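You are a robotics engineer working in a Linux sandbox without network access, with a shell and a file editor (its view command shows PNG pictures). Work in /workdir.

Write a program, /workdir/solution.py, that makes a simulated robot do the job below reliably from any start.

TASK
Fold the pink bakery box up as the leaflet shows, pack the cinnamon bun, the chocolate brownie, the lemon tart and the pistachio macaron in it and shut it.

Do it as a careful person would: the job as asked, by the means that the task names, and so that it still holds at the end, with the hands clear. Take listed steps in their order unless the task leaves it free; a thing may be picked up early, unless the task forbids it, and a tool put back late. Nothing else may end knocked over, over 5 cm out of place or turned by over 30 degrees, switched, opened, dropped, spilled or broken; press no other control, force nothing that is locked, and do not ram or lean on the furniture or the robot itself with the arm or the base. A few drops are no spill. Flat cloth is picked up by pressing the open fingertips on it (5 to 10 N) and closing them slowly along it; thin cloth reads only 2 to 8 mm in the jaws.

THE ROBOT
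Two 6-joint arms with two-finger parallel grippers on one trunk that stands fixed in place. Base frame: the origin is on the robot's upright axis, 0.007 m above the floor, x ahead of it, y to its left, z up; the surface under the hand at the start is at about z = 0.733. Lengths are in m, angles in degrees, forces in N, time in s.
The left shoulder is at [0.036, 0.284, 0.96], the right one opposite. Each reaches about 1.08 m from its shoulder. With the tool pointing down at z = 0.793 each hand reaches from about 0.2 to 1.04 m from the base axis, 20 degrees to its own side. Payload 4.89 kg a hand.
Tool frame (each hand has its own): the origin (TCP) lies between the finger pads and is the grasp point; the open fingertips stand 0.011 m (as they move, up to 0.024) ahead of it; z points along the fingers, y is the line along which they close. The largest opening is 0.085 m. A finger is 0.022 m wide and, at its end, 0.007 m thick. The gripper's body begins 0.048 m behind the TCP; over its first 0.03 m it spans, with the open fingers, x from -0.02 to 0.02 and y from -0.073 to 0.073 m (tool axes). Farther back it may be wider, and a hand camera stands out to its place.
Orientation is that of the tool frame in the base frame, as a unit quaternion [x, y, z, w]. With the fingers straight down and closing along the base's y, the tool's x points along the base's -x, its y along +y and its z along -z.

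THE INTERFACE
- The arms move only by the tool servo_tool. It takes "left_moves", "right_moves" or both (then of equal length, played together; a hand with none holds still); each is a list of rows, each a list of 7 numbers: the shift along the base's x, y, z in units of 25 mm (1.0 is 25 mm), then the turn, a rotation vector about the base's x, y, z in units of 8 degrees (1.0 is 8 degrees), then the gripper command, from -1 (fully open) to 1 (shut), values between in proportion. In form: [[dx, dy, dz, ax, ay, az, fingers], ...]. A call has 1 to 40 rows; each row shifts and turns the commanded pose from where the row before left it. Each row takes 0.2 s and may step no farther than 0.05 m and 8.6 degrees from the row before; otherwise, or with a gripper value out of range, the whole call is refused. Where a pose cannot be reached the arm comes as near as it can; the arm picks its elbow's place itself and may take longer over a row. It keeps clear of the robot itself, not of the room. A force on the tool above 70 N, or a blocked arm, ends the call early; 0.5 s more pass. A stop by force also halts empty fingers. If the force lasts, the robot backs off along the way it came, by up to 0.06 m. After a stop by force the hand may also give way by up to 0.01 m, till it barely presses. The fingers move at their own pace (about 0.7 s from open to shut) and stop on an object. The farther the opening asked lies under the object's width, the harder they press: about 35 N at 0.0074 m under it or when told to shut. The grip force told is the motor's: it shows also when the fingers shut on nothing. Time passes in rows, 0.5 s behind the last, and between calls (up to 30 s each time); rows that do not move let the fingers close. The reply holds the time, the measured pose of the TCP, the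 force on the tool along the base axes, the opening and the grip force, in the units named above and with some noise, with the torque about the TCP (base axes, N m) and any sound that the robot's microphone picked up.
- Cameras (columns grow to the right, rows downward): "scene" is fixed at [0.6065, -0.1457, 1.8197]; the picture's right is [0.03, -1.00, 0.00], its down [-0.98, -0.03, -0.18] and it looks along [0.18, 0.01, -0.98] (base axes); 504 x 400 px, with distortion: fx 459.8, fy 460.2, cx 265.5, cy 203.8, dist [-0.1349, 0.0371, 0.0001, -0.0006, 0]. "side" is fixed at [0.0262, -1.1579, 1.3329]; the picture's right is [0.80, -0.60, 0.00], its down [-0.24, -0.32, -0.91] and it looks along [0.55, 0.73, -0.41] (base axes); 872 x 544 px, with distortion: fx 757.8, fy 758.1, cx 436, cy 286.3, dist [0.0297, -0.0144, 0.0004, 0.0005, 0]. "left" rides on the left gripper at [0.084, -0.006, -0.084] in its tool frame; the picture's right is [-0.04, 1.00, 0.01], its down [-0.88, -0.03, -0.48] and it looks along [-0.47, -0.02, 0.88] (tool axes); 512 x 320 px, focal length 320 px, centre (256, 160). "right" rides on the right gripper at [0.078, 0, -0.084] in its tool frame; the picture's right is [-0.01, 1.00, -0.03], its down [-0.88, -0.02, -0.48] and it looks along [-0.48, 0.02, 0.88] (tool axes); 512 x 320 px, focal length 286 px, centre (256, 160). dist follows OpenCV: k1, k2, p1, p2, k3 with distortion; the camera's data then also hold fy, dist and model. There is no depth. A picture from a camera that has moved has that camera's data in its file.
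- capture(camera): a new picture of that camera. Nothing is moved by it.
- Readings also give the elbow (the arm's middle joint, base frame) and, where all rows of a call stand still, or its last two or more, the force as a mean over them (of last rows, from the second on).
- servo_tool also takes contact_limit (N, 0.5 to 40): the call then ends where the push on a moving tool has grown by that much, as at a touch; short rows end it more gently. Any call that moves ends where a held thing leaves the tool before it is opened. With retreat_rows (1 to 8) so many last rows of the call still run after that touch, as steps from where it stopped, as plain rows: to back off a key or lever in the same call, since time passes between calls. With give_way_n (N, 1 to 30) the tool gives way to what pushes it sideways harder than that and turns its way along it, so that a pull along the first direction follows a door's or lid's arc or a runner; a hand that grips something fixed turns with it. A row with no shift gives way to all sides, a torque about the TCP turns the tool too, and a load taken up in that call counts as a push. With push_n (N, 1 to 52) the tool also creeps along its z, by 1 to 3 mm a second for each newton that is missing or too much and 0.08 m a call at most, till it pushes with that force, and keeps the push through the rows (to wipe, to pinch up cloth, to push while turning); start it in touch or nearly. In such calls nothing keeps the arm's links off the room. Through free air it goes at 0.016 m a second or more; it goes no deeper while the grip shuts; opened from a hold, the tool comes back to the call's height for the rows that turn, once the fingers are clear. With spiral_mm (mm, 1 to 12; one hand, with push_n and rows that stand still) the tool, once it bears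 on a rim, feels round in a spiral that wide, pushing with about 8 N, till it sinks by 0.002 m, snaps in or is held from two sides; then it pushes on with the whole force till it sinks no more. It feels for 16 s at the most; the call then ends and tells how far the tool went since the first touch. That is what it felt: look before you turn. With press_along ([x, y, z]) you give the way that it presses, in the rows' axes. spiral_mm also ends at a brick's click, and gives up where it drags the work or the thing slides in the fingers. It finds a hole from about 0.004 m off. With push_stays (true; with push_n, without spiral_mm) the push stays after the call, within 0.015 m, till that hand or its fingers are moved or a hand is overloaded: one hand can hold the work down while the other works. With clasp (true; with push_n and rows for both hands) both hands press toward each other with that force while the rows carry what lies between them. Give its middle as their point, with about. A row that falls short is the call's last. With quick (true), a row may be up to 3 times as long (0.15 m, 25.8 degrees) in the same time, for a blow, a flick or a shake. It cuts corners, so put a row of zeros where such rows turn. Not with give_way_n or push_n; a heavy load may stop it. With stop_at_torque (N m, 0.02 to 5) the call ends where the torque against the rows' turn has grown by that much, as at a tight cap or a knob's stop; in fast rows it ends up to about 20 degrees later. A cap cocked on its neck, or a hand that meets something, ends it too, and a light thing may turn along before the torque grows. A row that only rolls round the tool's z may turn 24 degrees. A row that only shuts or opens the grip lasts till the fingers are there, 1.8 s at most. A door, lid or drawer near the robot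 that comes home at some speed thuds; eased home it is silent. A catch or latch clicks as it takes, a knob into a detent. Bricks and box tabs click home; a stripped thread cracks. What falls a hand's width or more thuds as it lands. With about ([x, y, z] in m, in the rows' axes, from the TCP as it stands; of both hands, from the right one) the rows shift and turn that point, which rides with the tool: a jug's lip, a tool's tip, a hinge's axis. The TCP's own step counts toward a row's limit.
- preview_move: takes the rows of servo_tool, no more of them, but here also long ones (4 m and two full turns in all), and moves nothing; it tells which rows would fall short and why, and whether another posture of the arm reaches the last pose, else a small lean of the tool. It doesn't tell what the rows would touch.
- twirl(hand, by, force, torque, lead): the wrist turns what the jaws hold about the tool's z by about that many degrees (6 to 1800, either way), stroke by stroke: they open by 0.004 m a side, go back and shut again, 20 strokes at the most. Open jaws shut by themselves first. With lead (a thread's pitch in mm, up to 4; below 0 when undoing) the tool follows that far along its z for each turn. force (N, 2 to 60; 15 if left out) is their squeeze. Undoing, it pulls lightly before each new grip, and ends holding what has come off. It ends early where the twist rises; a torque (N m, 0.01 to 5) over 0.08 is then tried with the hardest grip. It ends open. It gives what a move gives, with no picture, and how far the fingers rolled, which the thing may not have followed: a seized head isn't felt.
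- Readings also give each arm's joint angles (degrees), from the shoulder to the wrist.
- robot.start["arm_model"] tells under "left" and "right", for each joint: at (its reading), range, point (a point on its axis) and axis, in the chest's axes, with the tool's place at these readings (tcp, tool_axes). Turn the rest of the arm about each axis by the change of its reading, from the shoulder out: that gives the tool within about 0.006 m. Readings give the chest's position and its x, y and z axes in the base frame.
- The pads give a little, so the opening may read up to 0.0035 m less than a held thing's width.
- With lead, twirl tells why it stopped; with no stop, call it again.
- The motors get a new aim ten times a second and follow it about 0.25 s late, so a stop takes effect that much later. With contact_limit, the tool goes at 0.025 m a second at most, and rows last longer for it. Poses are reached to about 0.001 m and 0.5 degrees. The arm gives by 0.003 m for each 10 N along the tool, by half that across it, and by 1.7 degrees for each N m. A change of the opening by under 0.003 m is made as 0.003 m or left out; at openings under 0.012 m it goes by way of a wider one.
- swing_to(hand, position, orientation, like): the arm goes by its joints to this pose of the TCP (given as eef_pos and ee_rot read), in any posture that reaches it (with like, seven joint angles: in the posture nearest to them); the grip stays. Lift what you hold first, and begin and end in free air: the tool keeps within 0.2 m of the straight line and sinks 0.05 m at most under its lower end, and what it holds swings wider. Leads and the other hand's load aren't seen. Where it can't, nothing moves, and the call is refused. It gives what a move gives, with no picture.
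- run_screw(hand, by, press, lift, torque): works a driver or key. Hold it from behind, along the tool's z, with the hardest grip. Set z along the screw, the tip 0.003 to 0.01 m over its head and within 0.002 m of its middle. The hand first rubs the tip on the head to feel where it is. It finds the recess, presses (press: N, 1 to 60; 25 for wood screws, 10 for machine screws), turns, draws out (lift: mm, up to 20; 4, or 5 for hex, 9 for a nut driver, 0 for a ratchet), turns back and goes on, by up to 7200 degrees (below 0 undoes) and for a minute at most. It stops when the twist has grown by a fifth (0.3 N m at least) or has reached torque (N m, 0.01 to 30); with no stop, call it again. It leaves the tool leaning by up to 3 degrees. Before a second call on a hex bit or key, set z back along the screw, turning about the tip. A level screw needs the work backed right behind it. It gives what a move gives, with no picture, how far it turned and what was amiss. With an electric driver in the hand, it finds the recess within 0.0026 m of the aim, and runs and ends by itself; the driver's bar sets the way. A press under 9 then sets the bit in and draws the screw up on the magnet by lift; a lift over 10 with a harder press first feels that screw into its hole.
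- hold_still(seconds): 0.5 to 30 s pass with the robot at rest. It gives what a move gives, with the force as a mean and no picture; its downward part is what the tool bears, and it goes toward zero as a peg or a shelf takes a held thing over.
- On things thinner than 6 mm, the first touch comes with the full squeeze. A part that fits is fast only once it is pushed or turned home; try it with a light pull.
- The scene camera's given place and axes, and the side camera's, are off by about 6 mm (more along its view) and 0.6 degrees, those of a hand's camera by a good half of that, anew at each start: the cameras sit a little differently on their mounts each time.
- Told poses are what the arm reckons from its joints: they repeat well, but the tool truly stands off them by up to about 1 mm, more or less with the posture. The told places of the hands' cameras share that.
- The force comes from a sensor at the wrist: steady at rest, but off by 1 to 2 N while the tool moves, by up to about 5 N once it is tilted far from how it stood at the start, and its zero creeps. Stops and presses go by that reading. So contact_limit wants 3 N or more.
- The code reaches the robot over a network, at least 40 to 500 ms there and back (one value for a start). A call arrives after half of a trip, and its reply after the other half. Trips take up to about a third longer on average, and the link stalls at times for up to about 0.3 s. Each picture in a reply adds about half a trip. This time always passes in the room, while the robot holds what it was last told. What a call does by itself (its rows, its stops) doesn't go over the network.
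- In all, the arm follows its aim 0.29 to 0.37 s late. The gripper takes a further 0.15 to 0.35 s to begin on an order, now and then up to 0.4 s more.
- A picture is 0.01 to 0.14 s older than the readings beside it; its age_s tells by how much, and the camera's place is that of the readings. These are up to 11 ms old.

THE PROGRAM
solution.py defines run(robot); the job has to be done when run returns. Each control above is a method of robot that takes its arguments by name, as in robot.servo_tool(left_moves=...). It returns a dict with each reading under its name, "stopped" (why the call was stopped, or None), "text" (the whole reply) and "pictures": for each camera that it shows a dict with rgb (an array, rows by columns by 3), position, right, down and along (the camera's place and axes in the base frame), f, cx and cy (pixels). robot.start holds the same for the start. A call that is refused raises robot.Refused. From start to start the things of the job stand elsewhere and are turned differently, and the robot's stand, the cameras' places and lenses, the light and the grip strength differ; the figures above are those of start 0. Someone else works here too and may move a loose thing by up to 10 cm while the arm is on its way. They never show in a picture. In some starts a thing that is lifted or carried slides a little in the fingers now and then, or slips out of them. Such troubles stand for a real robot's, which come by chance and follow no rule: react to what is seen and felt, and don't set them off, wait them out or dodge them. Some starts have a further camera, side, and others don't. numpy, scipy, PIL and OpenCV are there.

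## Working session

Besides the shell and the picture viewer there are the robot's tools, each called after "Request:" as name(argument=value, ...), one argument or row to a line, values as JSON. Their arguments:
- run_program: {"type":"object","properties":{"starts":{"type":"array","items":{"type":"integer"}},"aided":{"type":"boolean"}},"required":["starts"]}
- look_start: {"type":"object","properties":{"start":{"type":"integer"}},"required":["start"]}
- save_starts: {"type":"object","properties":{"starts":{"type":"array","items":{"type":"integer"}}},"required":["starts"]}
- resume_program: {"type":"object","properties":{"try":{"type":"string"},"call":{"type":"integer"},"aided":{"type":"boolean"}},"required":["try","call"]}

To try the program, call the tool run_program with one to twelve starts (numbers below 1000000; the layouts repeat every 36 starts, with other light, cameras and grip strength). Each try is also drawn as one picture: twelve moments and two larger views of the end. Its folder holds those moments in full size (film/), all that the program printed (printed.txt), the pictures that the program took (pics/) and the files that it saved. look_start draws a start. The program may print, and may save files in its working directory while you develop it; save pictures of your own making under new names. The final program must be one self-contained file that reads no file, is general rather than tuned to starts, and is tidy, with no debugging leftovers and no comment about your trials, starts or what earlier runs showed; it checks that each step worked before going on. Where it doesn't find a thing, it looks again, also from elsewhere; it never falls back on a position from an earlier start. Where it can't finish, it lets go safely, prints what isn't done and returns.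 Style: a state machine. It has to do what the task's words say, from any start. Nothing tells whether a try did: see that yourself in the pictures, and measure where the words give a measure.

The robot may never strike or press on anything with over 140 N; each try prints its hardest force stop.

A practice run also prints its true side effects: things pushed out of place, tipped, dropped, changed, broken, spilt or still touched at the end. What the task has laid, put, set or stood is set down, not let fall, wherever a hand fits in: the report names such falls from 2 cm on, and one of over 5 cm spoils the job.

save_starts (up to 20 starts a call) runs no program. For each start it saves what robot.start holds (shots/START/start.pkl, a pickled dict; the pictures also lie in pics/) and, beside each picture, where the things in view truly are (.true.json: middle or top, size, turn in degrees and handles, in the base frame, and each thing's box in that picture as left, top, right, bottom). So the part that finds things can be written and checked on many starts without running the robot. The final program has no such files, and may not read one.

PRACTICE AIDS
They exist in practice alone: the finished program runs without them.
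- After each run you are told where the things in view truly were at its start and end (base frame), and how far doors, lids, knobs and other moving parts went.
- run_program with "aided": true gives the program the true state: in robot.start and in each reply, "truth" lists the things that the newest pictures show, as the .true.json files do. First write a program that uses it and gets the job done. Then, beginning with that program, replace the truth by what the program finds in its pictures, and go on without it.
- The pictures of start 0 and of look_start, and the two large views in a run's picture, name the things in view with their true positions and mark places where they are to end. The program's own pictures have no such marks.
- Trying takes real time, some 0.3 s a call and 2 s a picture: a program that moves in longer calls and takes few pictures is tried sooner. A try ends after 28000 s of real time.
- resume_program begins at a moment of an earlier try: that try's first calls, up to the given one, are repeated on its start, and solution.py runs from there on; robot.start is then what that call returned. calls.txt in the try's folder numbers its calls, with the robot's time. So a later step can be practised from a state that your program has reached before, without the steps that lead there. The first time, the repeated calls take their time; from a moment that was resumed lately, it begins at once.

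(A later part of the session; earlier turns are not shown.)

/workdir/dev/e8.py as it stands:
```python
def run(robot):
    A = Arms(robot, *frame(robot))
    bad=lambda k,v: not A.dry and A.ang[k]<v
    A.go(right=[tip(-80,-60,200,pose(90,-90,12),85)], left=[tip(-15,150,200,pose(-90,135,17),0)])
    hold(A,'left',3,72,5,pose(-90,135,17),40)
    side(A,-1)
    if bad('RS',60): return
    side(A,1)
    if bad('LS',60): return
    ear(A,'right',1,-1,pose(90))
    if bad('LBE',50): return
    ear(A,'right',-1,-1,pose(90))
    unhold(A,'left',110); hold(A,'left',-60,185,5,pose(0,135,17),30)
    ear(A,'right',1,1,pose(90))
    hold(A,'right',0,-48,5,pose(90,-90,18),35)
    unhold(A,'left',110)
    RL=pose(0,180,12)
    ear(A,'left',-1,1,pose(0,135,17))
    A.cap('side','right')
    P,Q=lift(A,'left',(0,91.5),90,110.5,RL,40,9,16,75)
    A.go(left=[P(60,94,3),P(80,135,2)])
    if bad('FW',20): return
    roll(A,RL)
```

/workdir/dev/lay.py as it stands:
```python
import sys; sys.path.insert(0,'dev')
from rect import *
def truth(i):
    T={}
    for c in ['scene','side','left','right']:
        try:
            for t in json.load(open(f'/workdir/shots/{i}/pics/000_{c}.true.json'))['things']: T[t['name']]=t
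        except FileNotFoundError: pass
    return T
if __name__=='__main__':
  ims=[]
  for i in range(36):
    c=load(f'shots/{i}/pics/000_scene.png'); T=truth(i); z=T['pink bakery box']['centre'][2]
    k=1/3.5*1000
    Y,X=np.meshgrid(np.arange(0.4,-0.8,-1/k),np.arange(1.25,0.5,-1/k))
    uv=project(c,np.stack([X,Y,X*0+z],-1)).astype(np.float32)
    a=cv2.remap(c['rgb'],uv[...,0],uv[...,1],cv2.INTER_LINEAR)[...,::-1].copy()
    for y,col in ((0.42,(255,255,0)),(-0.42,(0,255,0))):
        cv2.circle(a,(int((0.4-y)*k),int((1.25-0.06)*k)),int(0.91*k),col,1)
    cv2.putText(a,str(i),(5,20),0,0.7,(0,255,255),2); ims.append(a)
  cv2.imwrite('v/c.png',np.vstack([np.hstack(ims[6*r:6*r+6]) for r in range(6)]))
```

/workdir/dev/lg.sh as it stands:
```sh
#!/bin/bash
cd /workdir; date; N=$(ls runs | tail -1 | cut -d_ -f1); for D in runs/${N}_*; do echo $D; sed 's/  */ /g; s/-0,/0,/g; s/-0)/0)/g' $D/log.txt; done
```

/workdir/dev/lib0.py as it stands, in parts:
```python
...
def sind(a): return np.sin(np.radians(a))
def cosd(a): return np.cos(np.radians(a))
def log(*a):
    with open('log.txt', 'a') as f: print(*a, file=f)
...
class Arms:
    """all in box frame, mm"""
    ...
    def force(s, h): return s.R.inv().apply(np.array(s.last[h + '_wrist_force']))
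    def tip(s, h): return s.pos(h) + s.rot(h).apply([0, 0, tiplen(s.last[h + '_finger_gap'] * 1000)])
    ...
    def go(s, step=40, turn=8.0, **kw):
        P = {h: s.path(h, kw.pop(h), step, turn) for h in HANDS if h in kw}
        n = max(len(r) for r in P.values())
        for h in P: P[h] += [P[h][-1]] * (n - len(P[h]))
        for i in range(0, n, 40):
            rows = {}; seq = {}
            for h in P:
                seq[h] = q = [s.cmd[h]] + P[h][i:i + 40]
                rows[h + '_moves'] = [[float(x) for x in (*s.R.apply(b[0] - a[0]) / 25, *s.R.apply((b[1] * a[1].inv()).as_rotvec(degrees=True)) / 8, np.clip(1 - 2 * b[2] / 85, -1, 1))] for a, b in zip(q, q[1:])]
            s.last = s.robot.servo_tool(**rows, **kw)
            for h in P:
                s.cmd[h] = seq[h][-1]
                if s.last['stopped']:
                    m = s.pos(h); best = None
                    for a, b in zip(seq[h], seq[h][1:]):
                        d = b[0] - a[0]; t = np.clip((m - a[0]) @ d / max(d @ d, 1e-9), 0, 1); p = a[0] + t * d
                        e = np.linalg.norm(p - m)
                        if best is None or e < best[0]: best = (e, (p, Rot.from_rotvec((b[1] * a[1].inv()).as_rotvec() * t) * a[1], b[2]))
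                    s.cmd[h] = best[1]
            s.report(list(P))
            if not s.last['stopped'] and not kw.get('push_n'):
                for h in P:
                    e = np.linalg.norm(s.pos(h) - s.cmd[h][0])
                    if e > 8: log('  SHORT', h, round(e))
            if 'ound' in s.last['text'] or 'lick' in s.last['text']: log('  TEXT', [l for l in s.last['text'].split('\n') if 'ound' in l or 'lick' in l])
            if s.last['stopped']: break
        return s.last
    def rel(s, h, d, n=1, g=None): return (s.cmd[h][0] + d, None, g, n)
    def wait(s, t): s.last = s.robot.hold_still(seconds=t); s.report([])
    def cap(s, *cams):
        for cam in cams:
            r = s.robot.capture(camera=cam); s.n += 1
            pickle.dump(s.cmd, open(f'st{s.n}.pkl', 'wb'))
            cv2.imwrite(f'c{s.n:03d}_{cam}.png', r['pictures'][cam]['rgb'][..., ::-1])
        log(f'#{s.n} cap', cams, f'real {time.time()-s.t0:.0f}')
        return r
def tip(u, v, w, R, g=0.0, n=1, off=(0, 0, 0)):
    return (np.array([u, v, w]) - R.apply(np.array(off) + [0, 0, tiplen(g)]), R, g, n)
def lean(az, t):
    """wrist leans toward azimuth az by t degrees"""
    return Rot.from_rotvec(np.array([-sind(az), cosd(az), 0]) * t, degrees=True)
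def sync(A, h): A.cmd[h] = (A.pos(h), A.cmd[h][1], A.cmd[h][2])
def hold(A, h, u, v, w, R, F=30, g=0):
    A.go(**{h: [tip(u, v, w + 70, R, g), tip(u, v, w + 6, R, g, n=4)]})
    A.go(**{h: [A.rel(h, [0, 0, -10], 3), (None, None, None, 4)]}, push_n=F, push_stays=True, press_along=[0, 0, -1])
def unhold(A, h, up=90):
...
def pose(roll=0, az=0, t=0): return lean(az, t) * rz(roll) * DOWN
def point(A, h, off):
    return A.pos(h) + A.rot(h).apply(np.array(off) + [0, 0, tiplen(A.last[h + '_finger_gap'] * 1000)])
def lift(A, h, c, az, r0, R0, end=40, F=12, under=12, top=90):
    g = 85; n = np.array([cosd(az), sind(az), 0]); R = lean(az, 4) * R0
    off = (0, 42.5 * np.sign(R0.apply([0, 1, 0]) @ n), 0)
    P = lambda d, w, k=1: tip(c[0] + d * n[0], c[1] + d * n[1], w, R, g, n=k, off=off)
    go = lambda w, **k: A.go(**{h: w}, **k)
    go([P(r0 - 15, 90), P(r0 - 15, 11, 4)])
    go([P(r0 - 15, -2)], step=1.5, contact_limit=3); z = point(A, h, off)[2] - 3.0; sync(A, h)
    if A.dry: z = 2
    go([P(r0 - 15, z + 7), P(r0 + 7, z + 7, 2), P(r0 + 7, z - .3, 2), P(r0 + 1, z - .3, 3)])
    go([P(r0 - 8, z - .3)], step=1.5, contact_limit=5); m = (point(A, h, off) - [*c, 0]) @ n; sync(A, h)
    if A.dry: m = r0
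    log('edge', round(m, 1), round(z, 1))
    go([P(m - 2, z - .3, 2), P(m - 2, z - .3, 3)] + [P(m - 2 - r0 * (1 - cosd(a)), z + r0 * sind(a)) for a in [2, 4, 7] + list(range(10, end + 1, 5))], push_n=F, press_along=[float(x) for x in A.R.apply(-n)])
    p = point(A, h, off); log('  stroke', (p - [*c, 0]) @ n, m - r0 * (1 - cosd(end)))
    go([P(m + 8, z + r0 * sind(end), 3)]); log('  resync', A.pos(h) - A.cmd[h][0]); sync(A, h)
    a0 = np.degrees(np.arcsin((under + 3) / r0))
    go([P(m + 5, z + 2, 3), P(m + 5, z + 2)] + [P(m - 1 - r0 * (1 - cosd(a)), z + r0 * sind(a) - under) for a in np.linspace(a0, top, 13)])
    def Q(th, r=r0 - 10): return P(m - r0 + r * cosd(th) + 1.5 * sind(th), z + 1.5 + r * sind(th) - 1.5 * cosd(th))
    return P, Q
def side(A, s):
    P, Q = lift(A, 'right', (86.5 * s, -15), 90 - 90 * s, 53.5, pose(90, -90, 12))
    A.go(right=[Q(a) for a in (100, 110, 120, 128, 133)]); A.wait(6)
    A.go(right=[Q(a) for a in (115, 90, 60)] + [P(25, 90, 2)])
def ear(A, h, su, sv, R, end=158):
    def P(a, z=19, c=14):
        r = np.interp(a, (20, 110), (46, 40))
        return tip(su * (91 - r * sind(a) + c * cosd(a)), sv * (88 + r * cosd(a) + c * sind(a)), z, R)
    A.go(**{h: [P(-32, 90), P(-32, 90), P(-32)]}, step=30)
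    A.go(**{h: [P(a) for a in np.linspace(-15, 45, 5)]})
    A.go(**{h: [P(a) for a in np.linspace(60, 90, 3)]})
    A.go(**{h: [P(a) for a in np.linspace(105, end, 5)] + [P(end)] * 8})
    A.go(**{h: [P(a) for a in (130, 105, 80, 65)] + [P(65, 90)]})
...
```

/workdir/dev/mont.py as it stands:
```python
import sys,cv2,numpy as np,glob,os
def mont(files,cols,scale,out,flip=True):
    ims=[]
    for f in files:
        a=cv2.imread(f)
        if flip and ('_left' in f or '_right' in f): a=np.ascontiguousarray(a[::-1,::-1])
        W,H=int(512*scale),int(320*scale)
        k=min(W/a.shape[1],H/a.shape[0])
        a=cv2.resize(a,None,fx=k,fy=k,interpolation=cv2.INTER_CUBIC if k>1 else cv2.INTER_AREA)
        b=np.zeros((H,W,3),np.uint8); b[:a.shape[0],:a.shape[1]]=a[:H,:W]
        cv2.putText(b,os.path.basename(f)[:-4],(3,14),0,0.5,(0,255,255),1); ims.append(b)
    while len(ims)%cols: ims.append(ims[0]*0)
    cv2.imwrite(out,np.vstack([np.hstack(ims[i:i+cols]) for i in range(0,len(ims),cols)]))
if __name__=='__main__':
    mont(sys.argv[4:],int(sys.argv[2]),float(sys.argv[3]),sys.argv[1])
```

```bash
cd /workdir; dev/lg.sh | grep -v '^#[0-9]* [0-9]*s *\(LS[0-9]*\)*$'
```

```text
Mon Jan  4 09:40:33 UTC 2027
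runs/016_start0
#1 3s L(-45,150,200) F(1,-1,0) g0/28 R(100,1,200) F(0,0,1) g85/0 [0,0,2 0 0] 
#2 6s L(-51,61,11) F(0,-1,1) g0/28 
#3 8s L(-50,61,5) F(-13,3,44) g0/25 
#4 10s R(60,-39,12) F(1,0,1) g85/0 
#5 13s R(60,-39,4) F(0,0,1) g85/0 STOP 
RES z0 0.6576840834418753
#6 14s R(59,-40,20) F(0,0,0) g85/0 
#7 16s R(102,20,4) F(1,0,0) g85/0 
#8 19s R(94,20,19) F(10,0,-2) g86/0 [0,-1,2 0 0] LS16
RES 1 0 12 -0.3 4 19.1s a16.5 d-0.34 F10/-2.5 | 20.4s a17.0 d-0.29 F9/-2.1 | 21.6s a17.1 d-0.23 F9/-1.9 | 22.8s a17.1 d-0.23 F9/-1.8 | 24.0s a17.2 d-0.22 F9/-1.8
#14 27s R(108,20,23) F(0,0,1) g85/0 LS4
 SHORT right 9
#15 29s R(103,20,6) F(2,0,1) g85/1 
#16 32s R(94,20,20) F(9,1,-2) g86/0 LS20
RES 1 12 12 -0.3 4 31.9s a19.8 d-3.92 F9/-2.2 | 33.1s a19.9 d-3.92 F9/-1.9 | 34.3s a19.9 d-3.82 F9/-1.9 | 35.5s a19.9 d-3.82 F9/-1.7 | 36.7s a20.0 d-3.91 F9/-1.7
#22 39s R(108,20,23) F(0,1,0) g85/0 LS7
 SHORT right 9
#23 41s R(105,20,6) F(3,0,3) g85/0 
#24 44s R(93,20,20) F(7,0,-2) g85/0 LS23
RES 1 12 12 -2 4 44.3s a23.0 d-7.22 F7/-2.4 | 45.5s a23.1 d-7.21 F7/-2.3 | 46.8s a23.1 d-7.22 F7/-2.3 | 48.0s a23.1 d-7.22 F7/-2.0 | 49.2s a23.1 d-7.12 F7/-2.1
#30 52s R(108,20,23) F(1,0,0) g85/0 LS9
 SHORT right 10
#31 54s R(104,20,6) F(3,1,4) g85/0 
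#32 57s R(91,19,22) F(11,0,0) g86/0 [0,-2,2 0 0] LS28
RES 1 12 20 -2 4 56.8s a28.1 d-8.91 F11/0.1 | 58.0s a28.2 d-9.01 F11/0.3 | 59.3s a28.3 d-9.09 F11/0.2 | 60.5s a28.3 d-9.09 F11/0.2 | 61.7s a28.3 d-8.99 F11/0.2
#38 64s R(104,20,22) F(0,0,0) g85/0 LS13
 SHORT right 14
#39 66s R(103,20,4) F(1,0,2) g85/1 
#40 70s R(88,20,21) F(10,1,0) g86/1 LS33
#42 72s [0,-2,2 -1 0] 
RES 1 0 20 -2 4 69.5s a32.7 d-12.12 F10/0.5 | 70.7s a32.7 d-12.03 F9/0.8 | 72.0s a32.7 d-12.03 F9/0.9 | 73.2s a32.7 d-12.03 F9/0.6 | 74.4s a32.7 d-12.03 F9/0.6
#46 77s R(101,20,23) F(0,0,0) g85/0 LS16
 SHORT right 16
#47 79s R(104,20,3) F(2,0,2) g85/0 
#48 82s R(89,20,17) F(4,1,-3) g85/0 LS32
RES 1 0 12 -2 2.6 82.0s a32.2 d-14.66 F4/-2.6 | 83.2s a32.3 d-14.54 F4/-2.7 | 84.5s a32.3 d-14.54 F3/-2.5 | 85.7s a32.3 d-14.54 F3/-2.4 | 86.9s a32.3 d-14.54 F4/-2.7
#54 89s R(106,20,23) F(0,0,0) g85/0 LS16
 SHORT right 12
#55 91s R(103,20,2) F(2,0,2) g85/0 
#56 94s R(92,20,17) F(2,0,-1) g85/0 LS26
RES 1 0 8 -1 2.6 94.5s a26.3 d-9.43 F2/-1.3 | 95.7s a25.8 d-8.92 F1/-1.2 | 96.9s a25.7 d-8.83 F2/-1.3 | 98.2s a25.7 d-8.83 F2/-1.3 | 99.4s a25.7 d-8.83 F2/-1.3
#62 102s R(109,20,22) F(0,0,0) g85/0 LS16
 SHORT right 9
#63 104s R(104,20,7) F(4,0,3) g85/0 
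#64 108s R(89,20,21) F(6,1,-3) g85/0 LS32
RES 1 25 15 -2 3 107.6s a32.4 d-15.31 F6/-2.6 | 108.8s a32.4 d-15.21 F6/-2.6 | 110.0s a32.4 d-15.21 F6/-2.3 | 111.2s a32.4 d-15.21 F6/-2.3 | 112.5s a32.4 d-15.21 F6/-2.5
#70 115s R(105,20,22) F(1,0,-1) g85/0 LS16
 SHORT right 12
```

```bash
cd /workdir/dev; python3 - <<'E'
s=open('lib0.py').read()
a=s.index("def lift("); b=s.index("def side(")
s=s[:a]+'''def lift(A, h, c, az, r0, R0, F=12, under=12, top=90):
    g = 85; n = np.array([cosd(az), sind(az), 0]); R = lean(az, 3.5) * R0
    off = (0, 42.5 * np.sign(R0.apply([0, 1, 0]) @ n), 0)
    P = lambda d, w, k=1: tip(c[0] + d * n[0], c[1] + d * n[1], w, R, g, n=k, off=off)
    go = lambda w, **k: A.go(**{h: w}, **k)
    go([P(r0 - 15, 90), P(r0 - 15, 11, 4)])
    go([P(r0 - 15, -2)], step=1.5, contact_limit=3); z = point(A, h, off)[2] - 3.0; sync(A, h)
    if A.dry: z = 2
    go([P(r0 - 15, z + 8), P(r0 + 10, z + 8, 2)])
    for end in (20, 36):
        m = r0 + 5
        go([P(r0 + 10, z - 1, 3), P(m, z - 1, 2)])
        go([P(m, z - 1, 10)] + [P(m - r0 * (1 - cosd(a)), z + r0 * sind(a)) for a in np.linspace(4, end, end // 5)], push_n=F, press_along=[float(x) for x in A.R.apply(-n)])
        d = (point(A, h, off) - [*c, 0]) @ n; log('  stroke', round(d, 1), round(r0 * cosd(end), 1))
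        go([A.rel(h, n * (r0 + 12 - d), 3)]); sync(A, h)
    m = r0
    a0 = np.degrees(np.arcsin((under + 3) / r0))
    go([P(m + 6, z + 2, 3), P(m + 6, z + 2)] + [P(m - 1 - r0 * (1 - cosd(a)), z + r0 * sind(a) - under) for a in np.linspace(a0, top, 13)])
    def Q(th, r=r0 - 10): return P(m - r0 + r * cosd(th) + 1.5 * sind(th), z + 1.5 + r * sind(th) - 1.5 * cosd(th))
    return P, Q
'''+s[b:]
s=s.replace("[A.rel(h, [0, 0, -10], 3), (None, None, None, 4)]}, push_n","[A.rel(h, [0, 0, -10], 3), (None, None, None, 3), A.rel(h, [-F * .05, 0, -10], 2)]}, push_n")
s=s.replace("if e > 8:","if e > 22:")
open('lib0.py','w').write(s)
E
sed -i 's/RL,40,9,16,75/RL,9,16,75/' e8.py; cat lib0.py e8.py > ../solution.py; python3 dry.py 0 | cut -c1-900
```

```text
== 0: 84 calls 199 s 
```

Request:
run_program(
  starts=[0],
  aided=true,
)

```text
start 0: the program ran to its end; ended at 162 s after 68 calls; force stops 0; side effects: bakebox is still touched; picture: runs/017_start0/film.png
truly, at the start (base frame, m): pink bakery box middle [0.749, -0.244, 0.734], turned 167.0 degrees; cinnamon bun middle [0.841, 0.051, 0.758], turned -176.0 degrees; pink bakery box inside top [0.748, -0.246, 0.736], turned 167.0 degrees; chocolate brownie middle [0.775, 0.102, 0.756], turned -14.0 degrees; lemon tart middle [0.697, 0.066, 0.755], turned -113.0 degrees; pistachio macaron middle [0.918, 0.107, 0.757], turned 52.0 degrees; pink bakery box right side middle [0.638, -0.219, 0.734], turned to 0.0 degrees (shut 90.0, open 0.0); pink bakery box right back ear middle [0.613, -0.334, 0.734], turned to 0.0 degrees (shut 90.0, open 0.0); pink bakery box back wall middle [0.723, -0.359, 0.734], turned to -0.0 degrees (shut 90.0, open 0.0); pink bakery box right front ear middle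 [0.664, -0.105, 0.734], turned to -0.0 degrees (shut 90.0, open 0.0); pink bakery box right lid wing middle [0.597, -0.451, 0.734], turned to 0.0 degrees (shut 90.0, open 0.0); pink bakery box lid middle [0.698, -0.47, 0.734], turned to 0.0 degrees (shut 90.0, open 0.0); pink bakery box front wall middle [0.775, -0.129, 0.734], turned to -0.0 degrees (shut 90.0, open 0.0); pink bakery box left side middle [0.859, -0.269, 0.734], turned to 0.0 degrees (shut 90.0, open 0.0); pink bakery box left back ear middle [0.833, -0.384, 0.734], turned to 0.0 degrees (shut 90.0, open 0.0); pink bakery box wall top middle [0.781, -0.1, 0.734], turned to -0.0 degrees (shut 90.0, open 0.0)
truly, at the end (base frame, m): pink bakery box middle [0.751, -0.245, 0.734], turned 168.0 degrees; cinnamon bun middle [0.841, 0.051, 0.758], turned -176.0 degrees; pink bakery box inside top [0.751, -0.246, 0.736], turned 168.0 degrees; chocolate brownie middle [0.775, 0.102, 0.756], turned -14.0 degrees; lemon tart middle [0.697, 0.066, 0.755], turned -113.0 degrees; pistachio macaron middle [0.918, 0.107, 0.757], turned 52.0 degrees; pink bakery box back wall middle [0.727, -0.361, 0.734], turned to 0.1 degrees (shut 90.0, open 0.0); pink bakery box right back ear middle [0.665, -0.319, 0.769], turned to 85.6 degrees (shut 90.0, open 0.0); pink bakery box left back ear middle [0.799, -0.348, 0.769], turned to 83.5 degrees (shut 90.0, open 0.0); pink bakery box right side middle [0.657, -0.225, 0.759], turned to 69.3 degrees (shut 90.0, open 0.0); pink bakery box left side middle [0.845, -0.265, 0.759], turned to 70.2 degrees (shut 90.0, open 0.0); pink bakery box right front ear middle [0.703, -0.142, 0.769], turned to 85.9 degrees (shut 90.0, open 0.0); pink bakery box left front ear middle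 [0.836, -0.17, 0.769], turned to 85.2 degrees (shut 90.0, open 0.0); pink bakery box front wall middle [0.776, -0.129, 0.734], turned to 0.2 degrees (shut 90.0, open 0.0); pink bakery box wall top middle [0.782, -0.1, 0.734], turned to -0.1 degrees (shut 90.0, open 0.0); pink bakery box inner wall middle [0.788, -0.071, 0.734], turned to -0.2 degrees (shut 90.0, open 0.0)
truly, parts that move: pink bakery box right side turns from 90 (shut) to 0 (open) degrees: 0 at the start, 0 to 126.4 on the way, 69.3 at the end; pink bakery box right back ear turns from 90 (shut) to 0 (open) degrees: 0 at the start, 0 to 156.9 on the way, 85.6 at the end; pink bakery box back wall turns from 90 (shut) to 0 (open) degrees: -0 at the start, -0 to 0.1 on the way, 0.1 at the end; pink bakery box right front ear turns from 90 (shut) to 0 (open) degrees: -0 at the start, -0 to 157.1 on the way, 85.9 at the end; pink bakery box right lid wing turns from 90 (shut) to 0 (open) degrees: 0 at the start, 0 to 0 on the way, 0 at the end; pink bakery box lid turns from 90 (shut) to 0 (open) degrees: 0 at the start, 0 to 0 on the way, 0 at the end; pink bakery box front wall turns from 90 (shut) to 0 (open) degrees: -0 at the start, -0 to 0.2 on the way, 0.2 at the end; pink bakery box left side turns from 90 (shut) to 0 (open) degrees: 0 at the start, 0 to 130.6 on the way, 70.2 at the end
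```

```bash
cd /workdir; dev/lg.sh
```

```text
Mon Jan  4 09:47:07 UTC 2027
runs/017_start0
#1 3s L(-15,150,201) F(1,-1,0) g0/28 R(-80,-60,200) F(1,0,0) g85/0 [0,0,2 0 0] 
#2 6s L(3,72,11) F(1,-1,1) g0/28 
#3 8s L(4,73,5) F(-5,1,38) g0/24 
#4 11s R(-82,-15,13) F(1,0,0) g85/0 
#5 13s R(-81,-15,8) F(1,-1,1) g85/0 STOP 
#6 14s R(-108,-15,13) F(1,0,0) g85/0 
#7 16s R(-105,-15,5) F(-2,0,4) g85/1 
#8 20s R(-93,-15,21) F(-9,-2,-3) g86/1 RS18
 stroke 49.0 50.3
#9 21s R(-106,-15,23) F(1,1,0) g85/0 RS2
#10 23s R(-104,-15,5) F(-2,0,5) g85/0 
#11 27s R(-84,-15,37) F(1,0,-1) g85/0 [1,-1,2 1 0] RS8
 stroke 39.6 43.3
#12 28s R(-110,-15,37) F(1,0,-1) g85/0 
#13 32s R(-44,-16,47) F(-4,1,2) g85/0 [3,0,2 1 0] RS88
#14 34s R(-16,-15,40) F(-3,1,2) g85/0 RS126
#15 41s 
#16 42s R(-69,-16,92) F(1,0,-1) g85/0 RS74
#17 45s R(83,-15,13) F(1,0,1) g85/0 
#18 47s R(83,-16,8) F(0,0,2) g85/0 STOP 
#19 48s R(107,-15,13) F(1,0,0) g85/0 
#20 50s R(103,-14,5) F(3,0,2) g85/0 
#21 53s R(96,-16,22) F(9,0,-3) g86/0 [2,-1,2 1 0] LS18
 stroke 52.1 50.3
#22 55s R(107,-15,23) F(0,0,-1) g85/0 LS3
#23 56s R(103,-15,5) F(2,0,2) g85/0 
#24 61s R(89,-16,35) F(6,-2,-3) g85/0 LS37
 stroke 45.2 43.3
#25 62s R(108,-15,37) F(0,0,-1) g85/0 LS13
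#26 66s R(45,-15,48) F(5,0,0) g85/1 LS93
#27 68s R(18,-15,41) F(5,0,1) g85/1 LS130
#28 74s 
#29 76s R(70,-15,93) F(1,0,0) g85/0 LS76
#30 78s R(128,-119,19) F(0,0,1) g0/27 
#31 80s R(71,-129,19) F(1,0,0) g0/28 LBE44 LS90
#32 82s R(50,-102,18) F(1,-1,0) g0/27 LBE89 LS86
#33 85s R(64,-56,18) F(-1,0,1) g0/28 LBE153 LS70
#34 87s R(58,-118,90) F(0,0,0) g0/28 LBE84
#35 90s R(-127,-119,18) F(0,1,0) g0/28 
#36 92s R(-69,-129,18) F(-1,-1,0) g0/28 RBE40 RS91
#37 93s R(-49,-102,18) F(0,-1,0) g0/28 RBE90 RS86
#38 96s R(-62,-56,18) F(1,0,0) g0/28 RBE157 RS67
#39 98s R(-57,-119,90) F(1,0,0) g0/28 RBE86
#40 100s L(1,72,91) F(0,-1,0) g0/28 [1,0,2 1 0] 
resync [ 0.3 0.4 -20. ]
#41 104s L(-61,185,12) F(0,-1,1) g0/28 
#42 106s L(-61,185,5) F(-6,1,31) g0/25 
#43 110s R(128,120,19) F(0,0,0) g0/28 
#44 112s R(70,129,19) F(2,1,0) g0/28 LFE42 LS91
#45 113s R(50,102,18) F(1,1,0) g0/27 LFE89 LS87
#46 116s R(64,56,18) F(-1,1,0) g0/28 LFE156 LS70
#47 118s R(59,119,89) F(0,0,0) g0/28 LFE85
#48 121s R(1,-48,10) F(1,0,0) g0/28 
#49 123s R(1,-48,6) F(-5,1,33) g0/25 
#50 126s L(-62,185,99) F(0,-1,0) g0/28 
resync [ -0.8 0.5 -11.7]
#51 128s L(-127,119,19) F(1,-1,1) g0/28 [2,0,2 1 0] 
#52 130s L(-69,129,19) F(-1,0,1) g0/28 [2,-1,2 1 0] RFE44 RS76
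#53 131s L(-49,102,19) F(1,0,2) g0/28 RFE87 RS77
#54 134s L(-62,57,19) F(0,0,0) g0/28 RFE157 RS69
#55 136s L(-57,119,90) F(1,-1,0) g0/28 RFE86
#57 cap ('side', 'right') real 256
#58 138s L(1,145,14) F(0,-1,1) g85/0 
#59 141s L(1,144,9) F(0,-2,2) g85/0 STOP 
#60 142s L(0,169,14) F(0,-1,0) g85/0 
#61 144s L(0,165,6) F(0,1,4) g85/2 
#62 147s L(-1,151,43) F(0,-1,0) g85/0 
 stroke 101.8 103.8
#63 148s L(-1,172,44) F(0,-1,0) g85/0 
#64 150s L(0,165,6) F(-1,1,2) g85/1 
#65 154s L(0,136,71) F(0,0,0) g85/0 
 stroke 87.4 89.4
#66 156s L(0,172,71) F(0,-1,0) g85/0 
#67 160s L(0,77,97) F(-1,0,0) g85/0 
#68 162s L(0,129,137) F(0,-1,0) g85/0 
```

```bash
cd /workdir/dev; python3 - <<'E'
s=open('lib0.py').read()
a=s.index("def lift("); b=s.index("def ear(")
s=s[:a]+'''def lift(A, h, c, c2, az, r0, R0, F=14, under=12, top=90, ends=(20, 40)):
    g = 85; n = np.array([cosd(az), sind(az), 0]); R = lean(az, 3.5) * R0
    off = (0, 42.5 * np.sign(R0.apply([0, 1, 0]) @ n), 0)
    P = lambda d, w, k=1: tip(c[0] + d * n[0], c[1] + d * n[1], w, R, g, n=k, off=off)
    go = lambda w, **k: A.go(**{h: w}, **k)
    go([P(r0 - 15, 90), P(r0 - 15, 14, 4)])
    go([P(r0 - 15, -2)], step=1.5, contact_limit=3); z = point(A, h, off)[2] - 3.0; sync(A, h)
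    if A.dry: z = 2
    go([P(r0 - 15, z + 8), P(r0 + 8, z + 8, 2)]); f0 = A.force(h)
    for end in ends:
        go([P(r0 + 8, z + 3, 2), P(r0 + 6, z - .5, 2), P(r0 + 3, z - .5, 2)])
        go([P(r0 - 9, z - .5)], step=1.5, contact_limit=5); m = (point(A, h, off) - [*c, 0]) @ n; sync(A, h)
        if A.dry: m = r0
        d = m; e = 3
        for i in range(5):
            d -= e; go([P(d, z - .5, 2)]); e = min(2.5, (F - (A.force(h) - f0) @ n) * 0.28)
            if e < 0.6 or A.dry: break
        log('  edge', round(m, 1), round(d, 1), round(z, 1))
        go([P(d - r0 * (1 - cosd(a)), z + r0 * sind(a)) for a in np.linspace(3, end, end // 5 + 1)])
        go([P(r0 + 8, z + r0 * sind(end) - 3, 2)])
    m = r0; c = c2
    a0 = np.degrees(np.arcsin((under + 3) / r0))
    go([P(m + 6, z + 2, 3), P(m + 6, z + 2)] + [P(m - 1 - r0 * (1 - cosd(a)), z + r0 * sind(a) - under) for a in np.linspace(a0, top, 13)])
    def Q(th, r=r0 - 12): return P(m - r0 + r * cosd(th) + 1.5 * sind(th), z + 1.5 + r * sind(th) - 1.5 * cosd(th))
    return P, Q
def side(A, s):
    P, Q = lift(A, 'right', (86.5 * s, 50), (86.5 * s, 15), 90 - 90 * s, 53.5, pose(90, -90, 24))
    A.go(right=[Q(a) for a in (100, 110, 120, 130, 136)]); A.wait(6)
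    A.go(right=[Q(a) for a in (115, 90, 60)] + [P(25, 90, 2)])
'''+s[b:]
open('lib0.py','w').write(s)
E
sed -i 's/(0,91.5),90,110.5,RL,9,16,75/(0,91.5),(0,91.5),90,110.5,RL,11,16,75,(24,40)/; s/tip(-80,-60,200,pose(90,-90,12)/tip(-80,-60,200,pose(90,-90,24)/' e8.py; cat lib0.py e8.py > ../solution.py; python3 dry.py 0 | cut -c1-900
```

```text
== 0: 96 calls 215 s arms -10[-33.1  47.  121.5] @side:132/lift:111/<lambda>:110; arms 8[-29.   34.6 116.5] @side:132/lift:124/<lambda>:110; arms 9[-34.9  34.6 115.7] @side:132/lift:125/<lambda>:110
```

```bash
cd /workdir/dev; python3 - <<'E'
s=open('lib0.py').read()
s=s.replace("    go([P(r0 - 15, 90), P(r0 - 15, 14, 4)])","    w = P(r0 - 15, 90); go([(w[0] + [c2[0] - c[0], c2[1] - c[1] * 1.0 - 25 * (c != c2), 0], *w[1:]), P(r0 - 15, 14, 4)])")
s=s.replace("(86.5 * s, 15)","(86.5 * s, -5)").replace("(86.5 * s, 50)","(86.5 * s, 45)")
open('lib0.py','w').write(s)
E
cat lib0.py e8.py > ../solution.py; python3 dry.py 0 | cut -c1-900
```

```text
== 0: 96 calls 215 s arms 12[-29.   32.1 116.5] @side:132/lift:124/<lambda>:110; arms 13[-34.9  32.1 115.7] @side:132/lift:125/<lambda>:110
```

Request:
run_program(
  starts=[0],
  aided=true,
)

```text
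start 0: the program ran to its end; ended at 180 s after 89 calls; force stops 0; side effects: bakebox is still touched; picture: runs/018_start0/film.png
truly, at the start (base frame, m): pink bakery box middle [0.749, -0.244, 0.734], turned 167.0 degrees; cinnamon bun middle [0.841, 0.051, 0.758], turned -176.0 degrees; pink bakery box inside top [0.748, -0.246, 0.736], turned 167.0 degrees; chocolate brownie middle [0.775, 0.102, 0.756], turned -14.0 degrees; lemon tart middle [0.697, 0.066, 0.755], turned -113.0 degrees; pistachio macaron middle [0.918, 0.107, 0.757], turned 52.0 degrees; pink bakery box right side middle [0.638, -0.219, 0.734], turned to 0.0 degrees (shut 90.0, open 0.0); pink bakery box right back ear middle [0.613, -0.334, 0.734], turned to 0.0 degrees (shut 90.0, open 0.0); pink bakery box back wall middle [0.723, -0.359, 0.734], turned to -0.0 degrees (shut 90.0, open 0.0); pink bakery box right front ear middle [0.664, -0.105, 0.734], turned to -0.0 degrees (shut 90.0, open 0.0); pink bakery box right lid wing middle [0.597, -0.451, 0.734], turned to 0.0 degrees (shut 90.0, open 0.0); pink bakery box lid middle [0.698, -0.47, 0.734], turned to 0.0 degrees (shut 90.0, open 0.0); pink bakery box front wall middle [0.775, -0.129, 0.734], turned to -0.0 degrees (shut 90.0, open 0.0); pink bakery box left side middle [0.859, -0.269, 0.734], turned to 0.0 degrees (shut 90.0, open 0.0); pink bakery box left back ear middle [0.833, -0.384, 0.734], turned to 0.0 degrees (shut 90.0, open 0.0); pink bakery box wall top middle [0.781, -0.1, 0.734], turned to -0.0 degrees (shut 90.0, open 0.0)
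truly, at the end (base frame, m): pink bakery box middle [0.75, -0.245, 0.734], turned 167.0 degrees; cinnamon bun middle [0.841, 0.051, 0.758], turned -176.0 degrees; pink bakery box inside top [0.75, -0.246, 0.736], turned 167.0 degrees; chocolate brownie middle [0.775, 0.102, 0.756], turned -14.0 degrees; lemon tart middle [0.697, 0.066, 0.755], turned -113.0 degrees; pistachio macaron middle [0.918, 0.107, 0.757], turned 52.0 degrees; pink bakery box back wall middle [0.724, -0.36, 0.734], turned to 0.0 degrees (shut 90.0, open 0.0); pink bakery box right back ear middle [0.666, -0.318, 0.768], turned to 86.2 degrees (shut 90.0, open 0.0); pink bakery box left back ear middle [0.796, -0.348, 0.769], turned to 85.2 degrees (shut 90.0, open 0.0); pink bakery box right side middle [0.658, -0.224, 0.76], turned to 73.0 degrees (shut 90.0, open 0.0); pink bakery box left side middle [0.843, -0.265, 0.759], turned to 71.5 degrees (shut 90.0, open 0.0); pink bakery box inner wall middle [0.787, -0.079, 0.767], turned to 2.5 degrees (shut 90.0, open 0.0); pink bakery box wall top middle [0.782, -0.102, 0.749], turned to 20.3 degrees (shut 90.0, open 0.0); pink bakery box right front ear middle [0.705, -0.143, 0.768], turned to 86.5 degrees (shut 90.0, open 0.0); pink bakery box left front ear middle [0.835, -0.171, 0.769], turned to 85.2 degrees (shut 90.0, open 0.0); pink bakery box front wall middle [0.775, -0.13, 0.741], turned to 14.4 degrees (shut 90.0, open 0.0)
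truly, parts that move: pink bakery box right side turns from 90 (shut) to 0 (open) degrees: 0 at the start, 0 to 132.3 on the way, 73 at the end; pink bakery box right back ear turns from 90 (shut) to 0 (open) degrees: 0 at the start, 0 to 158 on the way, 86.2 at the end; pink bakery box back wall turns from 90 (shut) to 0 (open) degrees: -0 at the start, -0 to -0 on the way, 0 at the end; pink bakery box right front ear turns from 90 (shut) to 0 (open) degrees: -0 at the start, -0 to 158.3 on the way, 86.5 at the end; pink bakery box right lid wing turns from 90 (shut) to 0 (open) degrees: 0 at the start, 0 to 0 on the way, 0 at the end; pink bakery box lid turns from 90 (shut) to 0 (open) degrees: 0 at the start, 0 to 0 on the way, 0 at the end; pink bakery box front wall turns from 90 (shut) to 0 (open) degrees: -0 at the start, -0 to 40.6 on the way, 14.4 at the end; pink bakery box left side turns from 90 (shut) to 0 (open) degrees: 0 at the start, 0 to 132.5 on the way, 71.5 at the end
```

```bash
cd /workdir; dev/lg.sh | awk 'NR<48 || NR>70'
```

```text
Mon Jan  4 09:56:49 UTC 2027
runs/018_start0
#1 3s L(-15,150,200) F(0,-1,0) g0/28 R(-80,-60,200) F(1,0,0) g85/0 [0,0,2 0 0] 
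#2 6s L(3,72,11) F(1,-1,1) g0/28 
#3 8s L(3,72,5) F(-5,1,40) g0/24 
#4 11s R(-81,45,17) F(1,0,-1) g85/0 
#5 13s R(-82,46,11) F(1,0,0) g85/1 STOP 
#6 14s R(-106,44,15) F(2,1,0) g85/0 
#7 16s R(-101,44,8) F(0,1,3) g85/0 
#8 18s R(-97,45,8) F(0,0,0) g85/1 STOP 
#9 19s R(-97,45,7) F(-8,-3,4) g86/0 
#10 20s R(-97,45,7) F(-11,-2,3) g86/0 
 edge 52.9 48.6 5.0
#11 22s R(-93,45,24) F(-10,-3,-2) g86/1 RS19
#12 23s R(-106,45,23) F(2,0,0) g85/0 RS3
#13 25s R(-101,45,7) F(-1,0,3) g85/0 
#14 27s R(-97,45,8) F(0,0,2) g85/1 STOP 
#15 28s R(-97,45,7) F(-8,-1,4) g86/1 
#16 29s R(-97,45,7) F(-8,-1,4) g86/1 
#17 31s R(-96,45,7) F(-11,-2,5) g86/0 
 edge 52.8 47.6 5.0
#18 33s R(-83,45,41) F(-8,-1,2) g86/0 RS44
#19 34s R(-106,45,38) F(2,0,-1) g85/0 RS17
#20 38s R(-45,-5,49) F(-3,0,2) g85/1 RS90
#21 40s R(-16,-5,39) F(-2,1,1) g85/0 [1,0,2 0 0] RS132
#22 47s 
#23 48s R(-69,-5,92) F(1,0,-2) g85/0 RS77
#24 51s R(83,45,15) F(1,0,0) g85/0 
#25 53s R(83,45,11) F(1,0,1) g85/0 STOP 
#26 54s R(105,45,15) F(1,0,0) g85/0 
#27 56s R(101,44,7) F(2,1,2) g85/0 
#28 58s R(98,44,8) F(2,-1,0) g85/0 STOP 
#29 59s R(97,44,7) F(9,-2,0) g85/1 
#30 60s R(97,44,8) F(12,-1,0) g86/0 
#31 61s R(97,44,8) F(13,-1,-1) g86/0 
 edge 53.5 48.3 5.3
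#32 63s R(93,44,26) F(13,-1,-1) g86/1 LS21
#33 64s R(106,45,22) F(1,0,0) g85/0 LS5
#34 66s R(101,45,7) F(3,0,2) g85/0 
#35 68s R(97,45,8) F(2,0,0) g85/0 STOP 
#36 69s R(97,45,8) F(10,0,0) g85/1 
#37 70s R(97,45,8) F(13,1,0) g86/1 
#38 71s R(97,45,8) F(15,2,0) g86/0 [0,0,2 0 0] 
 edge 53.0 47.9 5.3
#39 74s R(82,45,42) F(9,0,0) g86/0 LS46
#40 75s R(105,45,38) F(1,0,0) g85/0 LS19
#41 79s R(44,-5,48) F(6,0,-2) g85/1 LS92
#64 137s R(1,-48,6) F(-6,0,36) g0/25 
#65 139s L(-62,185,99) F(0,-1,0) g0/28 
resync [ -0.8 0.2 -11.8]
#66 142s L(-127,120,19) F(0,0,0) g0/28 
#67 144s L(-69,130,19) F(-1,0,1) g0/28 RFE42 RS79
#68 145s L(-50,102,19) F(0,0,1) g0/28 RFE87 RS80
#69 148s L(-63,56,19) F(1,0,0) g0/28 RFE158 RS73
#70 150s L(-57,120,90) F(0,-1,0) g0/28 RFE86
#72 cap ('side', 'right') real 319
#73 152s L(1,145,17) F(0,-1,1) g85/0 [1,0,2 0 0] 
#74 155s L(1,145,9) F(-1,-1,2) g85/0 STOP 
#75 156s L(0,167,14) F(0,-1,0) g85/0 
#76 158s L(0,164,6) F(0,1,4) g85/1 
#77 160s L(0,160,6) F(-1,0,1) g85/0 STOP 
#78 161s L(0,160,6) F(-2,6,3) g86/0 
#79 162s L(0,160,6) F(-1,9,1) g86/1 
 edge 111.0 106.9 3.5
#80 164s L(0,149,50) F(-1,4,0) g85/0 [1,-1,2 0 0] FW14 IW10 WT11
#81 165s L(0,167,47) F(0,-1,0) g85/0 FW0 IW-0 WT-0
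#82 167s L(0,163,6) F(0,1,3) g85/0 
#83 168s L(1,160,6) F(2,0,2) g85/0 STOP 
#84 170s L(1,160,6) F(1,6,3) g86/0 
#85 171s L(1,160,6) F(0,9,3) g86/0 
 edge 110.8 106.8 3.5
#86 173s L(-1,130,76) F(0,0,0) g85/0 FW3 WT-1
#87 174s L(-1,167,73) F(-1,-1,0) g85/0 
#88 179s L(0,78,96) F(2,2,3) g85/1 FW41 IW16 WT48
#89 180s L(0,129,136) F(0,0,1) g85/0 FW14 IW2 WT20
```

```bash
cd /workdir/dev; cat > e10.py <<'E'
def front(A, R0):
    h='left'; az=90; c=(0,91.5); r0=110.5; F=10
    g = 85; n = np.array([0,1.,0]); R = lean(az, 3.5) * R0; off=(0,42.5,0)
    P = lambda d, w, k=1: tip(0, c[1] + d, w, R, g, n=k, off=off)
    go = lambda w, **k: A.go(**{h: w}, **k)
    go([P(r0 - 15, 90), P(r0 - 15, 14, 4)])
    go([P(r0 - 15, -2)], step=1.5, contact_limit=3); z = point(A, h, off)[2] - 3.0; sync(A, h)
    go([P(r0 - 15, z + 8), P(r0 + 8, z + 8, 2)]); f0 = A.force(h)
    for end in (33,55):
        go([P(r0 + 8, z + 3, 2), P(r0 + 6, z - .5, 2), P(r0 + 3, z - .5, 2)])
        go([P(r0 - 9, z - .5)], step=1.5, contact_limit=5); m = (point(A, h, off) - [*c, 0]) @ n; sync(A, h)
        d = m; e = 3
        for i in range(5):
            d -= e; go([P(d, z - .5, 2)]); e = min(2.5, (F - (A.force(h) - f0) @ n) * 0.28)
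            if e < 0.6: break
        log('  edge', round(m, 1), round(d, 1), round(z, 1))
        W=[]
        for a in np.linspace(3, end, end // 5 + 1):
            r=r0-min(a/10,3); W.append(P(d-r0+r*cosd(a), z + r * sind(a)))
        go(W[:-3]); go(W[-3:]+W[-1:]*5)
        go([P(r0 + 8, z + r0 * sind(end) - 12, 4)])
    go([P(r0+6,z+2,3),P(r0-4,z+2,2)]+[P(r0*cosd(a)-2,z+r0*sind(a)-u) for a,u in zip(np.linspace(18,80,11),np.linspace(27,17,11))])
    go([P(60,85,3),P(112,60,3)])
def roll(A, R):
    def at(v, w, g, n=1): return tip(0, v, w, R, g, n=n, off=(0, -g / 2, 0))
    A.go(left=[at(150,130,85,3),at(215, 130, 0,4),at(215,130,0,3), at(215, 48, 0, 4)])
    A.go(left=[at(91.5 + 110 * cosd(a) + 13, 110 * sind(a) - 25, g) for a, g in zip((42, 50, 60, 70, 80, 90), (0, 0, 10, 25, 40, 45))])
    for pts in ([(95, 84), (82, 82)], [(70, 77), (60, 70)], [(52, 60)], [(49, 50), (51, 40)], [(56, 31)]):
        A.go(left=[at(v, w, 45) for v, w in pts], step=8)
    A.cap('right', 'side')
    for v, w, g in ((60, 28, 33), (70, 23, 23), (78, 21, 15), (83.5, 20, 9), (86, 20, 4)):
        A.go(left=[at(v, w, g, 3)])
    A.go(left=[at(68, 20, 40, 3), at(68, 100, 40, 3)])
    A.cap('right', 'side')
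def run(robot):
    A = Arms(robot, [0.749,-0.244,0.7325], -13, resume=('018_start0',72))
    RL=pose(0,180,12)
    front(A,RL)
    if A.ang['FW']>22: roll(A,RL)
E
cat lib0.py e10.py > ../solution.py
```

```text
(no output)
```

Request:
resume_program(
  try="018_start0",
  call=72,
  aided=true,
)

```text
start 0: the program ran to its end; ended at 268 s after 37 calls; force stops 0; side effects: bakebox is still touched; bakebox inner is still touched; picture: runs/019_start0/film.png
truly, at the start (base frame, m): pink bakery box middle [0.749, -0.244, 0.734], turned 167.0 degrees; cinnamon bun middle [0.841, 0.051, 0.758], turned -176.0 degrees; pink bakery box inside top [0.748, -0.246, 0.736], turned 167.0 degrees; chocolate brownie middle [0.775, 0.102, 0.756], turned -14.0 degrees; lemon tart middle [0.697, 0.066, 0.755], turned -113.0 degrees; pistachio macaron middle [0.918, 0.107, 0.757], turned 52.0 degrees; pink bakery box right side middle [0.638, -0.219, 0.734], turned to 0.0 degrees (shut 90.0, open 0.0); pink bakery box right back ear middle [0.613, -0.334, 0.734], turned to 0.0 degrees (shut 90.0, open 0.0); pink bakery box back wall middle [0.723, -0.359, 0.734], turned to -0.0 degrees (shut 90.0, open 0.0); pink bakery box right front ear middle [0.664, -0.105, 0.734], turned to -0.0 degrees (shut 90.0, open 0.0); pink bakery box right lid wing middle [0.597, -0.451, 0.734], turned to 0.0 degrees (shut 90.0, open 0.0); pink bakery box lid middle [0.698, -0.47, 0.734], turned to 0.0 degrees (shut 90.0, open 0.0); pink bakery box front wall middle [0.775, -0.129, 0.734], turned to -0.0 degrees (shut 90.0, open 0.0); pink bakery box left side middle [0.859, -0.269, 0.734], turned to 0.0 degrees (shut 90.0, open 0.0); pink bakery box left back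 ear middle [0.833, -0.384, 0.734], turned to 0.0 degrees (shut 90.0, open 0.0); pink bakery box wall top middle [0.781, -0.1, 0.734], turned to -0.0 degrees (shut 90.0, open 0.0)
truly, at the end (base frame, m): pink bakery box middle [0.75, -0.245, 0.734], turned 167.0 degrees; cinnamon bun middle [0.841, 0.051, 0.758], turned -176.0 degrees; pink bakery box inside top [0.75, -0.246, 0.736], turned 167.0 degrees; chocolate brownie middle [0.775, 0.102, 0.756], turned -14.0 degrees; lemon tart middle [0.697, 0.066, 0.755], turned -113.0 degrees; pistachio macaron middle [0.918, 0.107, 0.757], turned 52.0 degrees; pink bakery box inner wall middle [0.768, -0.165, 0.808], turned to 2.4 degrees (shut 90.0, open 0.0); pink bakery box wall top middle [0.773, -0.144, 0.788], turned to 59.3 degrees (shut 90.0, open 0.0); pink bakery box back wall middle [0.724, -0.36, 0.734], turned to 0.0 degrees (shut 90.0, open 0.0); pink bakery box right back ear middle [0.668, -0.319, 0.766], turned to 86.2 degrees (shut 90.0, open 0.0); pink bakery box left back ear middle [0.793, -0.347, 0.766], turned to 85.2 degrees (shut 90.0, open 0.0); pink bakery box front wall middle [0.772, -0.148, 0.76], turned to 74.6 degrees (shut 90.0, open 0.0); pink bakery box right front ear middle [0.708, -0.143, 0.766], turned to 86.5 degrees (shut 90.0, open 0.0); pink bakery box left front ear middle [0.832, -0.17, 0.766], turned to 85.4 degrees (shut 90.0, open 0.0); pink bakery box right side middle [0.66, -0.225, 0.76], turned to 77.6 degrees (shut 90.0, open 0.0); pink bakery box left side middle [0.84, -0.265, 0.76], turned to 77.7 degrees (shut 90.0, open 0.0)
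truly, parts that move: pink bakery box right side turns from 90 (shut) to 0 (open) degrees: 0 at the start, 0 to 132.3 on the way, 77.6 at the end; pink bakery box right back ear turns from 90 (shut) to 0 (open) degrees: 0 at the start, 0 to 158 on the way, 86.2 at the end; pink bakery box back wall turns from 90 (shut) to 0 (open) degrees: -0 at the start, -0 to -0 on the way, 0 at the end; pink bakery box right front ear turns from 90 (shut) to 0 (open) degrees: -0 at the start, -0 to 158.3 on the way, 86.5 at the end; pink bakery box right lid wing turns from 90 (shut) to 0 (open) degrees: 0 at the start, 0 to 0 on the way, 0 at the end; pink bakery box lid turns from 90 (shut) to 0 (open) degrees: 0 at the start, 0 to 0 on the way, 0 at the end; pink bakery box front wall turns from 90 (shut) to 0 (open) degrees: -0 at the start, -0 to 100.5 on the way, 74.6 at the end; pink bakery box left side turns from 90 (shut) to 0 (open) degrees: 0 at the start, 0 to 132.5 on the way, 77.7 at the end
```

```bash
cd /workdir; dev/lg.sh; python3 dev/mont.py v/a.png 2 1.6 runs/019*/c*.png
```

```text
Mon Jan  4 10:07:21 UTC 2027
runs/019_start0
#73 152s L(0,144,16) F(0,0,1) g85/0 [1,0,2 0 0] LBE85 LFE85 LS72 RBE86 RFE86 RS73
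#74 155s L(1,145,9) F(0,-1,2) g85/0 STOP 
#75 156s L(0,167,14) F(0,-1,0) g85/0 
#76 158s L(0,163,6) F(0,1,3) g85/0 
#77 160s L(0,160,6) F(-1,0,2) g85/0 STOP 
#78 161s L(0,160,6) F(0,6,2) g85/0 
#79 162s L(0,160,6) F(0,7,2) g85/0 
#80 163s L(0,160,6) F(-1,9,3) g86/0 [1,-1,2 0 0] 
 edge 110.9 106.6 3.4
#81 165s L(0,152,40) F(1,8,2) g86/0 FW8 IW10 WT11
#82 167s L(0,137,66) F(0,5,1) g86/0 FW18 IW14 WT17
#83 168s L(0,167,54) F(-1,-1,1) g85/0 FW3 IW-1 WT2
#84 170s L(1,164,6) F(1,1,4) g85/0 
#85 172s L(0,160,6) F(2,0,2) g85/0 STOP 
#86 173s L(0,160,6) F(-1,6,4) g86/0 
#87 174s L(0,159,6) F(0,8,4) g86/0 
 edge 110.8 106.9 3.4
#88 177s L(0,127,75) F(1,2,0) g85/0 FW31 IW11 WT16
#89 179s L(0,107,93) F(0,1,-1) g85/0 FW48 IW8 WT13
#90 181s L(0,167,84) F(0,-1,0) g85/0 FW20 IW0 WT4
#91 185s L(0,67,97) F(0,1,1) g85/0 FW74 IW6 WT10
#92 187s L(0,161,62) F(0,-1,1) g85/0 [1,-1,2 1 0] FW34 IW1 WT5
#93 190s L(1,215,47) F(0,0,0) g0/28 
#94 192s L(0,127,84) F(-1,1,0) g45/0 FW86 IW5 LFE88 RFE88 WT9
#95 194s L(1,105,81) F(1,3,1) g46/0 FW96 IW8 LFE108 RFE111 WT14
#96 196s L(1,82,72) F(0,1,6) g47/0 FW100 IW12 LFE128 LS69 RFE133 RS71 WT24
#97 197s L(1,74,63) F(1,0,6) g48/1 LS68 RFE134 WT36
#98 198s L(0,71,45) F(1,-3,8) g50/2 FW99 LFE127 LS70 RFE127 WT48
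#99 200s L(1,76,37) F(-1,-3,11) g50/4 FW90 IW14 LFE124 LS74 RFE124 RS74 WT64
#101 cap ('right', 'side') real 90
#102 216s L(1,76,36) F(-1,2,13) g49/14 FW89 IW12 LFE125 LS75 RFE125 RS75 WT68
#103 218s L(1,79,36) F(0,-4,19) g49/14 FW86 LFE122 RFE122 WT70
#104 219s L(1,81,36) F(0,-6,20) g49/14 FW83 LFE120 RFE120 WT72
#105 235s L(1,85,35) F(-2,-2,20) g49/14 [1,-1,2 0 0] FW79 LFE118 LS77 RFE118 RS77 WT78
#106 250s L(1,87,34) F(-2,1,20) g49/14 FW77 LS78 RS78 WT81
#107 267s L(0,88,94) F(0,0,1) g41/0 STOP e commanded pose is now the measured one FW71 IW2 LFE85 RFE87 WT56
#109 cap ('right', 'side') real 219
```

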